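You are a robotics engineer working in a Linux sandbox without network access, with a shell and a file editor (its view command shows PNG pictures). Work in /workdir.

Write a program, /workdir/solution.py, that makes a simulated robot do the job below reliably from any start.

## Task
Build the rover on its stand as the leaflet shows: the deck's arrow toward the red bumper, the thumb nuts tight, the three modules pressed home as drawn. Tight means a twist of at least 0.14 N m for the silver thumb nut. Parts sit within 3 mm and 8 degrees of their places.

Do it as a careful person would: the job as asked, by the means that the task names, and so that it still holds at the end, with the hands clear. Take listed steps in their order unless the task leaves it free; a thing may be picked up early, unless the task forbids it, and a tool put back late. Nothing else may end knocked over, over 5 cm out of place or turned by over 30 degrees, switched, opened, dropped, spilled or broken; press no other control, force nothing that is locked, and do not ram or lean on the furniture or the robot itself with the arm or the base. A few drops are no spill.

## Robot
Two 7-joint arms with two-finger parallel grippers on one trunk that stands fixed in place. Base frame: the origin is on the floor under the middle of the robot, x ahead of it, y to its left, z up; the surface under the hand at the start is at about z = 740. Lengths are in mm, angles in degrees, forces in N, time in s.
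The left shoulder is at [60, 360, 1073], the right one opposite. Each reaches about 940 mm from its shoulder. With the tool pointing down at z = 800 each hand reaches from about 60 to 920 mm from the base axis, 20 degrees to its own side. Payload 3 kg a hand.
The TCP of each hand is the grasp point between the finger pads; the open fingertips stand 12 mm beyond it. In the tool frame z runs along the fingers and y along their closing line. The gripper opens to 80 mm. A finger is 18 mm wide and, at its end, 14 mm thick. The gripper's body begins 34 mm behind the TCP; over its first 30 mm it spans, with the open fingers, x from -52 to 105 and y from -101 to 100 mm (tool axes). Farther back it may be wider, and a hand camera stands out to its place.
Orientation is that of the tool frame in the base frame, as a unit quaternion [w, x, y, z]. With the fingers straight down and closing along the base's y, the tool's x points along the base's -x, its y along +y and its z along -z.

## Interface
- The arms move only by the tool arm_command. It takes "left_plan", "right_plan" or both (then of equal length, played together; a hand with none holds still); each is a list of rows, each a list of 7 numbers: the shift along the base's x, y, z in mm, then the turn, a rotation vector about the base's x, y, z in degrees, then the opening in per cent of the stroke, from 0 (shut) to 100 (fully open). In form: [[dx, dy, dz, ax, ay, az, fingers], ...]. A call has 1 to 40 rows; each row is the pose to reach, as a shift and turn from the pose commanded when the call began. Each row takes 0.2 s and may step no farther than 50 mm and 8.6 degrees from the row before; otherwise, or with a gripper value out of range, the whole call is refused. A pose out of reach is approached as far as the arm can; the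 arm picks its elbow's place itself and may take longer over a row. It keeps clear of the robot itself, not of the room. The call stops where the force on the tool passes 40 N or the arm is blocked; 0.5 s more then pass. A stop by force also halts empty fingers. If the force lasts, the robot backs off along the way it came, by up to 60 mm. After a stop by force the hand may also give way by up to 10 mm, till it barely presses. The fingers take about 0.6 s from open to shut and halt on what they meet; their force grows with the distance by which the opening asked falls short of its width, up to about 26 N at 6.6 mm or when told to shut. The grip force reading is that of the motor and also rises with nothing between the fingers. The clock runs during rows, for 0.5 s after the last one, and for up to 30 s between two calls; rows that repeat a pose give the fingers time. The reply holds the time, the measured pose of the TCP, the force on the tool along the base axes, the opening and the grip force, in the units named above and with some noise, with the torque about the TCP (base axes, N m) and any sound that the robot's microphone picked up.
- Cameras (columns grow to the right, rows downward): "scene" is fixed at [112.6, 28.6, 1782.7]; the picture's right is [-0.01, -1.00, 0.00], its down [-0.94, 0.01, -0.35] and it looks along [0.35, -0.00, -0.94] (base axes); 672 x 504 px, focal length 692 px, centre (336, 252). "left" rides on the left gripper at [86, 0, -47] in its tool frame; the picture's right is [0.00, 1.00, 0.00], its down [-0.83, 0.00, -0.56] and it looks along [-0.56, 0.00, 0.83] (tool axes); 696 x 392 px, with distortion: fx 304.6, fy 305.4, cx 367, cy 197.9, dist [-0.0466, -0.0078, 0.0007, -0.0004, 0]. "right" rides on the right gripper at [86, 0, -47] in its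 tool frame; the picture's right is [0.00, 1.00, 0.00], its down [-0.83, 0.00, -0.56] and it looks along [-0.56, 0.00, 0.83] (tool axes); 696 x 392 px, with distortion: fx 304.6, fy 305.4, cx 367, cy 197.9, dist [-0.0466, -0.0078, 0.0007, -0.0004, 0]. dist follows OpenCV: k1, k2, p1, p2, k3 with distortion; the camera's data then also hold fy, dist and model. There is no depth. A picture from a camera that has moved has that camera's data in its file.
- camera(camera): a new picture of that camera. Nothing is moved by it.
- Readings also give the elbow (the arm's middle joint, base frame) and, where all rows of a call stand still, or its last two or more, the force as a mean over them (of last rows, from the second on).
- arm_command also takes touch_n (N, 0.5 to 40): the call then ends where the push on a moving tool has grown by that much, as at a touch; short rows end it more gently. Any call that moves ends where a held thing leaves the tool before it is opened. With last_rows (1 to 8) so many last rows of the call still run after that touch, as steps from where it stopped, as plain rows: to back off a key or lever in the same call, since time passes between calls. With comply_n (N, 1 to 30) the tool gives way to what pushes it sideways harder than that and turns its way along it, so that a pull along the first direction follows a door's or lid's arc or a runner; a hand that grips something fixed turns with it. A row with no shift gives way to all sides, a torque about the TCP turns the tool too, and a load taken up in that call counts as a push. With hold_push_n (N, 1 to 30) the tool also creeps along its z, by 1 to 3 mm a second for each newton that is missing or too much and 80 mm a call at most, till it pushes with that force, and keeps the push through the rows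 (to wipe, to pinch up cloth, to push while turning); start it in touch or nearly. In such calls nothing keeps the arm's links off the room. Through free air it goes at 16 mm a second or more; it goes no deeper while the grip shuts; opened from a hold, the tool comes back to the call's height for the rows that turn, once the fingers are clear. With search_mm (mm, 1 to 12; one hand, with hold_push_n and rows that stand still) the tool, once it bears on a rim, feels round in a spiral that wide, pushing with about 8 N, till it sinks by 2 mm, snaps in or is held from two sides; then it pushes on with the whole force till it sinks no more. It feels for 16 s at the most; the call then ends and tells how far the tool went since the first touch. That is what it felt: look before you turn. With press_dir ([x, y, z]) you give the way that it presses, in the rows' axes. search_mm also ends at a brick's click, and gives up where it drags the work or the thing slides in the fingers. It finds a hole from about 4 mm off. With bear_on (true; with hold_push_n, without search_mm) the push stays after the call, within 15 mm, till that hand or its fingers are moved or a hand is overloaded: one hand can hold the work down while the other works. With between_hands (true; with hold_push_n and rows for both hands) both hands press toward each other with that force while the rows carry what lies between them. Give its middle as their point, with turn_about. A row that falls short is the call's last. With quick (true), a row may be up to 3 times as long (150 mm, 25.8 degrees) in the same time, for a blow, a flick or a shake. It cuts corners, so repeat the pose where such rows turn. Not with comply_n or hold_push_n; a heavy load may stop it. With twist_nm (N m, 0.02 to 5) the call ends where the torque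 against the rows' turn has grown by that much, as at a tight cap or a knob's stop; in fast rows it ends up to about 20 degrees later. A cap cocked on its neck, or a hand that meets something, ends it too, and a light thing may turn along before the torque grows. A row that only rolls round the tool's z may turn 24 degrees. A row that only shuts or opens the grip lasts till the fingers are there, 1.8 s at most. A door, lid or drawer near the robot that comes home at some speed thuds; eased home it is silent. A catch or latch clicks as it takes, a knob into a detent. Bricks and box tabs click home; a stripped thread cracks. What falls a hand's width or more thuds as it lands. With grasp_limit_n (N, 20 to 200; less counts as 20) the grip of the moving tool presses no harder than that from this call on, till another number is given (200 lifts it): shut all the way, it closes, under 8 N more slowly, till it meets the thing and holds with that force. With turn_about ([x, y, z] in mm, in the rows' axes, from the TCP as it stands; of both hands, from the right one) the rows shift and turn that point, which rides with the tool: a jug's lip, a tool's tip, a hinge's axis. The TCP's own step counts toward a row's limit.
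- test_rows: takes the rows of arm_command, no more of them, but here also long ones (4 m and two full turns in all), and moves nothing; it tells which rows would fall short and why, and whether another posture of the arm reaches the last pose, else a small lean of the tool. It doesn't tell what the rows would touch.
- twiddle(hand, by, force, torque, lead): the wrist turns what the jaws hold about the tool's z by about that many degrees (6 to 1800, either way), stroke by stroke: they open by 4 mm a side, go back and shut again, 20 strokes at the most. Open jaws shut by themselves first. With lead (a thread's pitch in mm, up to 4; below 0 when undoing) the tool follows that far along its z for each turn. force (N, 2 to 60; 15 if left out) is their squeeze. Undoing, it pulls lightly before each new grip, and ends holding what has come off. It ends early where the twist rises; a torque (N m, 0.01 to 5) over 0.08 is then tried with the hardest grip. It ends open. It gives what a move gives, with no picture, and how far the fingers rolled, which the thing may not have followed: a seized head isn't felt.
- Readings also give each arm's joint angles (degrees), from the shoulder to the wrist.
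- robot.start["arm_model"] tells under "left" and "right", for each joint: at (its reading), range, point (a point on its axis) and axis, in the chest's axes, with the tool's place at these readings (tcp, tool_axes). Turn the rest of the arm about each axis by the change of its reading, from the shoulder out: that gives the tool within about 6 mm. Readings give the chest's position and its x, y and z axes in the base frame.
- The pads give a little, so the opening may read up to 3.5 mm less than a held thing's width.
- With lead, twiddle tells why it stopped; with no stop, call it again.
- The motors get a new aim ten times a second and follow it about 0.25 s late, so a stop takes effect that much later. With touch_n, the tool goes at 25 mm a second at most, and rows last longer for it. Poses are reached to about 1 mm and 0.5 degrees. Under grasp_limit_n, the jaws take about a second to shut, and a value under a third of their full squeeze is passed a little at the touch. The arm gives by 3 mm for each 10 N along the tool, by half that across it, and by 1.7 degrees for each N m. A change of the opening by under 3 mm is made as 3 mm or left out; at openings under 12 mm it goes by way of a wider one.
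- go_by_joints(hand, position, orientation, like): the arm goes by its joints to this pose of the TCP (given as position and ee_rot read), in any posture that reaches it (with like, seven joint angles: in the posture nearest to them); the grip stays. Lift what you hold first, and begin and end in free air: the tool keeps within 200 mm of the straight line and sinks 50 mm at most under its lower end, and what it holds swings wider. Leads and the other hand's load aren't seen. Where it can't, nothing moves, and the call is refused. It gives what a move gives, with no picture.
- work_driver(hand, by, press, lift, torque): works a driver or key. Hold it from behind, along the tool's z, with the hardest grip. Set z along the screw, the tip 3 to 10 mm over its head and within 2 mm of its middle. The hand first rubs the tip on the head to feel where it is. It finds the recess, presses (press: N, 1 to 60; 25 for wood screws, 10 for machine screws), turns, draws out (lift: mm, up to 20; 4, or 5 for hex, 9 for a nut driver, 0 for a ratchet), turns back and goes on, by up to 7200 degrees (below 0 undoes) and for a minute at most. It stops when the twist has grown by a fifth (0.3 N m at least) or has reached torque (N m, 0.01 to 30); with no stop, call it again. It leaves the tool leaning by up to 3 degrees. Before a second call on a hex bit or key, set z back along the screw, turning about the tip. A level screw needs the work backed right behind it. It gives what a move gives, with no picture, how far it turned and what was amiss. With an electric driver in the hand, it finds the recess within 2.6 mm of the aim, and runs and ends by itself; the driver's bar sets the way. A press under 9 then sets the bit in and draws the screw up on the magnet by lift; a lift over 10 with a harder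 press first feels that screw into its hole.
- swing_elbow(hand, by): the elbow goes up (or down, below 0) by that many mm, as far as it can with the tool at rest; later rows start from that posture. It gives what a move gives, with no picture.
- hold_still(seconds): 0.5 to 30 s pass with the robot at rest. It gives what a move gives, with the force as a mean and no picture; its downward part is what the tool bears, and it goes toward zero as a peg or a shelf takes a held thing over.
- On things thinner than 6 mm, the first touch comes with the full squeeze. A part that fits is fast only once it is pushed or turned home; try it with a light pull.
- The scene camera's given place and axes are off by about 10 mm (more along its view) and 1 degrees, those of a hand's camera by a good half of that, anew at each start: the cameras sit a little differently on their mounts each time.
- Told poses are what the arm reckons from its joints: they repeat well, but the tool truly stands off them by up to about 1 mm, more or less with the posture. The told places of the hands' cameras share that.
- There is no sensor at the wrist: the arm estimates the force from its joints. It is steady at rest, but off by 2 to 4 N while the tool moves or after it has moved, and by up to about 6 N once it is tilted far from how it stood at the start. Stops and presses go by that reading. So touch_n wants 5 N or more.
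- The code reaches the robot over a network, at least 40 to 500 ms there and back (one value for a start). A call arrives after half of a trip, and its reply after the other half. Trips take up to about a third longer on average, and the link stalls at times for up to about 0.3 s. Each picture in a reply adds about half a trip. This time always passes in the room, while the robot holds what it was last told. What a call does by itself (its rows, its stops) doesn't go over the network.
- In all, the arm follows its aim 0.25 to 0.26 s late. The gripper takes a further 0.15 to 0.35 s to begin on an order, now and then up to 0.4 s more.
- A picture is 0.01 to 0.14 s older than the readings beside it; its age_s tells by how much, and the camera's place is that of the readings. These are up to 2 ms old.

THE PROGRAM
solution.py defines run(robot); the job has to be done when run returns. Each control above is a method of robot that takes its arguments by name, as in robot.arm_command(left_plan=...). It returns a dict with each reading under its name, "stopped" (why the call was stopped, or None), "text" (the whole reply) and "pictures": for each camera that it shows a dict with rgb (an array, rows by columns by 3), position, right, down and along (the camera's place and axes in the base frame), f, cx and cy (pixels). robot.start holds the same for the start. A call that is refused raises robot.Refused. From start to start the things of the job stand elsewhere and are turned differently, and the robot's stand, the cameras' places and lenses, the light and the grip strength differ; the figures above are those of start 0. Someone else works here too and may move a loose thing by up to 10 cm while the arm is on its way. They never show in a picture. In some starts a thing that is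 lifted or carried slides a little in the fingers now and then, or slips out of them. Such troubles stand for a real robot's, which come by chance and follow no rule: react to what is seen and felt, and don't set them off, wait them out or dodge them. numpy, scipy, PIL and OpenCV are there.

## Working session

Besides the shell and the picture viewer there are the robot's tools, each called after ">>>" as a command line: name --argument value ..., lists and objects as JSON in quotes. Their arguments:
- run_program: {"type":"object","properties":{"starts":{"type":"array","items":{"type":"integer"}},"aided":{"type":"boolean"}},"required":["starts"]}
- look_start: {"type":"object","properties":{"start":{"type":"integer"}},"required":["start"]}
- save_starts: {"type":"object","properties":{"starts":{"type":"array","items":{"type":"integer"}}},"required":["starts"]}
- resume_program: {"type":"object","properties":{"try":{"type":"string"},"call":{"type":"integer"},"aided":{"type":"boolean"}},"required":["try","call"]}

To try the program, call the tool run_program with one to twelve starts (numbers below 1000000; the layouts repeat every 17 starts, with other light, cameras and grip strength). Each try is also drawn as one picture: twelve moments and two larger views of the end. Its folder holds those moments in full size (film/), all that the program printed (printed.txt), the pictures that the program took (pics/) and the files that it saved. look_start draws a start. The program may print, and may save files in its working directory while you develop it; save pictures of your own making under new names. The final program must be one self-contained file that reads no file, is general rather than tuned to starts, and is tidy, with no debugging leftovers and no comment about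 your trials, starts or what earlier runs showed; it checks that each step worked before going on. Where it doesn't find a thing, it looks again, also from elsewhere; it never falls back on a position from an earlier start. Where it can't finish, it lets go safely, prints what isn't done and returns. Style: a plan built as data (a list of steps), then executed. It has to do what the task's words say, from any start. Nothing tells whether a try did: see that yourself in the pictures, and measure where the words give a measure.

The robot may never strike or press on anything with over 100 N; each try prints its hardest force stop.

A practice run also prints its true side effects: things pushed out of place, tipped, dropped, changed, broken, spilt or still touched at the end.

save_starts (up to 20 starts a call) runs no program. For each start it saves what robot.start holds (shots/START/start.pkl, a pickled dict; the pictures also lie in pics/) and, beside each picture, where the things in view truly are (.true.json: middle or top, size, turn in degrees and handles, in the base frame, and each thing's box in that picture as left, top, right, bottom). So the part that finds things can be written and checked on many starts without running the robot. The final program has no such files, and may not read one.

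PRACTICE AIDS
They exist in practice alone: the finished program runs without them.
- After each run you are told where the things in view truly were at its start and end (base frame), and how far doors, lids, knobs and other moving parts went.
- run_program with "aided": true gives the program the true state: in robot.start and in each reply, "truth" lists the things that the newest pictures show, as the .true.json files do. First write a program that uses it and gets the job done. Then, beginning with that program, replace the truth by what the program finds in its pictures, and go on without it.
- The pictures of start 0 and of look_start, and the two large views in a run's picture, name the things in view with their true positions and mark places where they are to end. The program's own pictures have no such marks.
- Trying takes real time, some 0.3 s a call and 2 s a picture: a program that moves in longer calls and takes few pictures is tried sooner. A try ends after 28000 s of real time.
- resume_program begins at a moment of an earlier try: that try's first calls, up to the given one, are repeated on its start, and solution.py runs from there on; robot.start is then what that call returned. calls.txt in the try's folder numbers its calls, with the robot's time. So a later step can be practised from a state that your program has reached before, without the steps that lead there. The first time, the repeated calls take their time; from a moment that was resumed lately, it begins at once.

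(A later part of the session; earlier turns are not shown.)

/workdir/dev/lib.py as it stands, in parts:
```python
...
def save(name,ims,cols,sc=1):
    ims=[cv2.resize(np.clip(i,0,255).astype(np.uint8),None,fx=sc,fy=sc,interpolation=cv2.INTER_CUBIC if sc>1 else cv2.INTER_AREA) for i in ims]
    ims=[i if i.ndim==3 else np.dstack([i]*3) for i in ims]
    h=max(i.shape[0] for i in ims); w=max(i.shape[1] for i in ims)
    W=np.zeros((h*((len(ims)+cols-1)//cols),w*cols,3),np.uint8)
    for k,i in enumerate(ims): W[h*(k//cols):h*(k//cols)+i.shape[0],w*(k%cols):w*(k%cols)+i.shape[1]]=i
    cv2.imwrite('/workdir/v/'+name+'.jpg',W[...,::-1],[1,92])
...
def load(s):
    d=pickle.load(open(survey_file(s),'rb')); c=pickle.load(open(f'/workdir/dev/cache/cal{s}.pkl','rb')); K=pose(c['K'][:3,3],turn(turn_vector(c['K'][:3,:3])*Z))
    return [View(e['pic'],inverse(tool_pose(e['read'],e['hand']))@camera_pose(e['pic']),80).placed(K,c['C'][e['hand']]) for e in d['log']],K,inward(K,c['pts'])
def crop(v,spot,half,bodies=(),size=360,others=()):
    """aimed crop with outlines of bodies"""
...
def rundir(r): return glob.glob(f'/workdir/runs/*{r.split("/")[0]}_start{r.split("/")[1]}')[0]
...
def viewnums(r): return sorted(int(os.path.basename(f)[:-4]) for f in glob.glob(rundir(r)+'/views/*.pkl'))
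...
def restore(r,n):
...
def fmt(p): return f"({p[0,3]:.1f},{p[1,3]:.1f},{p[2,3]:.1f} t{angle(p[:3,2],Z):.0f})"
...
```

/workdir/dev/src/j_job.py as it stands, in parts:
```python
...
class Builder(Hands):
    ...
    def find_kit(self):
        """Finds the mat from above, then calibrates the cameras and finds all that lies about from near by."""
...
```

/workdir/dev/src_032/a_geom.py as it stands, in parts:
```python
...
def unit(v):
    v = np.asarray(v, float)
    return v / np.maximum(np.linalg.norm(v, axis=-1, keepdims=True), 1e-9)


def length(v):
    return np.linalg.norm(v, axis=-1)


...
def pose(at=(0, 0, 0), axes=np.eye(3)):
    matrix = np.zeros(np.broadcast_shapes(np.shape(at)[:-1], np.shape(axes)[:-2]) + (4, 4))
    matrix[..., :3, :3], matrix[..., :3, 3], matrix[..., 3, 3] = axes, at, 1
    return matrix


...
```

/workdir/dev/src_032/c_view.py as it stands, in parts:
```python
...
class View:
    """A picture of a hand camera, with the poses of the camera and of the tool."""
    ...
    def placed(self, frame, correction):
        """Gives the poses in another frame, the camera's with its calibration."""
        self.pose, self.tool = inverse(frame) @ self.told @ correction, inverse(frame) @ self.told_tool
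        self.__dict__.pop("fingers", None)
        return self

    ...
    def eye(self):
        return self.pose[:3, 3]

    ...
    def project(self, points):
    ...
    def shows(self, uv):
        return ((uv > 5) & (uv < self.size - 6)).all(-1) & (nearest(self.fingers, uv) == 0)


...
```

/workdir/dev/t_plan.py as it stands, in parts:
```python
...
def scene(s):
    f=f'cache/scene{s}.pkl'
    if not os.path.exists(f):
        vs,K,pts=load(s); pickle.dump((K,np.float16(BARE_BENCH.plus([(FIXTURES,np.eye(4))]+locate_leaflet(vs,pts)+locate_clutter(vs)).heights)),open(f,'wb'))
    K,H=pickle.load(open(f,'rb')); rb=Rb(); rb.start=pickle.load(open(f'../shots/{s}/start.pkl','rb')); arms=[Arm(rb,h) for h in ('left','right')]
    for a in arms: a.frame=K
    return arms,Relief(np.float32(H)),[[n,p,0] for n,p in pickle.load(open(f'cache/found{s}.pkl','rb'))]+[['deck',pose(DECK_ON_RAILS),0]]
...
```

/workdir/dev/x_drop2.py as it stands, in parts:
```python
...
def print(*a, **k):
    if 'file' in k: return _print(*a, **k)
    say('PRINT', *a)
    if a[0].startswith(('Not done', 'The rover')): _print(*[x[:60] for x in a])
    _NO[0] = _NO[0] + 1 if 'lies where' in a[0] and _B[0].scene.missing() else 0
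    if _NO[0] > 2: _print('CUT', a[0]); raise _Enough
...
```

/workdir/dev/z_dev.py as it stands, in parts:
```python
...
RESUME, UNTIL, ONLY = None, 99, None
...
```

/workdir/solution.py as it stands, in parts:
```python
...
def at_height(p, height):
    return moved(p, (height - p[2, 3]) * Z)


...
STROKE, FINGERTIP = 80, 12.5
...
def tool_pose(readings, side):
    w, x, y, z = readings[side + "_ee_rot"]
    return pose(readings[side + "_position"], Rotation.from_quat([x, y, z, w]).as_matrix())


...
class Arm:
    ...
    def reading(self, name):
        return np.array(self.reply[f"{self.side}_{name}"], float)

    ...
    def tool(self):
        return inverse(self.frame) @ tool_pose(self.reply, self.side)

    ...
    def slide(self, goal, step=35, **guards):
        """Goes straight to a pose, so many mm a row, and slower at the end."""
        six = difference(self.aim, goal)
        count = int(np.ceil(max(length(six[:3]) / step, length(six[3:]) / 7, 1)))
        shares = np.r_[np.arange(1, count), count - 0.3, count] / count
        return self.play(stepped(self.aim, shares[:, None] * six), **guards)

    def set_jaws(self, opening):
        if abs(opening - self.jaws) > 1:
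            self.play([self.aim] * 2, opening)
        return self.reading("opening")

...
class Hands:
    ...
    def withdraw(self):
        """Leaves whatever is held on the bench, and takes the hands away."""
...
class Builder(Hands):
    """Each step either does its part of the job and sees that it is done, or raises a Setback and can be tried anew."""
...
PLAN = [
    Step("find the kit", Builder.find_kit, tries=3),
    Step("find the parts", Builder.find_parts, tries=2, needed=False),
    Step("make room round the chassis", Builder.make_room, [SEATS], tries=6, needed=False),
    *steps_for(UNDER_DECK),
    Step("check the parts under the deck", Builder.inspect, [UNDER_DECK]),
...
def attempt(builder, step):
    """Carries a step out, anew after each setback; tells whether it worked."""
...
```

```bash
cd /workdir/dev; cat > replay.py <<'EOF'
"""rebuild(run) -> Builder calibrated from a final-build run's own pictures; B.v(n, opening) gives a View"""
from lib import *
import json
def rebuild(r):
    d=rundir(r)+'/pics/'; names={int(f.split('_')[0]):f[:-4] for f in os.listdir(d) if f.endswith('.png') and not f.startswith('000')}
    ns=sorted(names); B=restore('31/269',min(int(os.path.basename(f)[2:-4]) for f in glob.glob(rundir('31/269')+'/ck*.pkl') if int(os.path.basename(f)[2:-4])>50))
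    def v(n,opening=80):
        arm=[a for a in B.arms if a.side in names[n]][0]; p=json.load(open(d+names[n]+'.json')); p['rgb']=cv2.imread(d+names[n]+'.png')[...,::-1].copy()
        w=View(p,arm.mount,opening).placed(arm.frame,arm.correction); w.n=n; return w
    todo=list(ns)
    for a in B.arms: a.swing=lambda *x:True; a.look=lambda:v(todo.pop(0)); a.correction=np.eye(4)
    def sweep(arm):
        out=[]
        while arm.side in names[todo[0]] and len(out)<12: out.append(v(todo.pop(0)))
        return out
    B.sweep=sweep; B.find_kit(); B.v,B.ns=v,ns
    return B
def target(v,z=10):
    ray=v.pose[:3,:3]@unit(np.array([0,-0.1,1])); return (v.eye+ray*(z-v.eye[2])/ray[2])[:2].round().astype(int).tolist()
def keep(B,name):
    pickle.dump(([(a.frame,a.correction) for a in B.arms],[([tuple(x) for x in s.solids],s.step,p) for s,p in B.scene.fixed[2:]],[(t.kind.name,t.pose) for t in B.scene.things]),open(f'cache/{name}.pkl','wb'))
EOF
cat > t_514.py <<'EOF'
from replay import *
B=rebuild('32/514')
print([(t.kind.name[:4],fmt(t.pose)) for t in B.scene.things if t.kind.name=='spacer'], fmt(B.scene.fixed[2][1]))
print(' '.join(f"{n}:{target(B.v(n))}".replace(' ','') for n in B.ns if 100<n<330))
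spot=np.array([42,123,6.]); ims=[]
for n in B.ns:
    v=B.v(n)
    if v.shows(v.project(spot[None]))[0] and length(v.eye-spot)<235: ims.append((n,v))
print(len(ims),[n for n,v in ims])
sel=ims[:8]+ims[8::max(1,len(ims[8:])//12)][:12]; out=[]
for n,v in sel:
    out.append(crop(v,spot,75,[],280)); cv2.putText(out[-1],str(n),(3,14),0,.5,(0,255,0))
save('a',out,5)
EOF
time python t_514.py
```

```text
[('spac', '(268.1,-119.2,20.2 t0)'), ('spac', '(251.1,-82.3,20.2 t0)'), ('spac', '(102.4,-149.1,19.7 t1)'), ('spac', '(109.1,97.4,5.4 t89)')] (-1.2,209.7,138.6 t60)
104:[-71,-122] 116:[4,-120] 123:[108,99] 128:[110,68] 147:[4,-63] 151:[-1,-87] 154:[31,-69] 157:[38,107] 161:[43,106] 164:[41,103] 167:[39,109] 173:[41,109] 176:[152,97] 182:[160,111] 185:[139,116] 190:[163,71] 193:[161,68] 196:[163,67] 201:[-17,9] 204:[-66,21] 208:[-52,-29] 211:[38,-28] 214:[73,9] 217:[24,22] 222:[216,28] 225:[209,15] 228:[218,13] 231:[297,13] 235:[289,24] 238:[300,25] 241:[152,-58] 244:[382,-30] 247:[359,-140] 251:[200,-139] 254:[50,-140] 257:[15,0] 260:[178,-130] 263:[328,20] 266:[370,90] 270:[209,88] 273:[50,99] 276:[230,-60] 280:[-153,-59] 283:[-381,-29] 286:[-360,-140] 290:[-200,-138] 293:[-50,-140] 296:[-16,1] 299:[-179,-129] 302:[-328,20] 305:[-370,90] 308:[-210,89] 312:[-50,100] 316:[-232,-57] 322:[-292,87] 325:[-291,91] 328:[-297,88]
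8 [46, 123, 128, 176, 182, 190, 613, 636]
real	0m24.220s
user	0m24.247s
sys	0m0.360s
```

View /workdir/v/a.jpg

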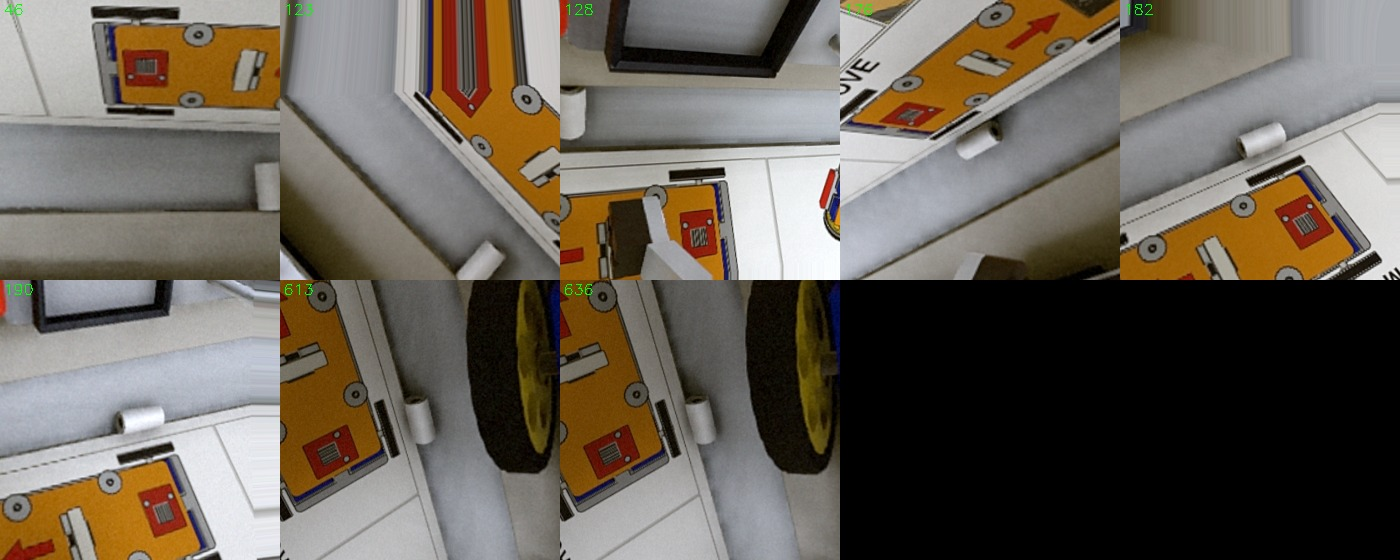

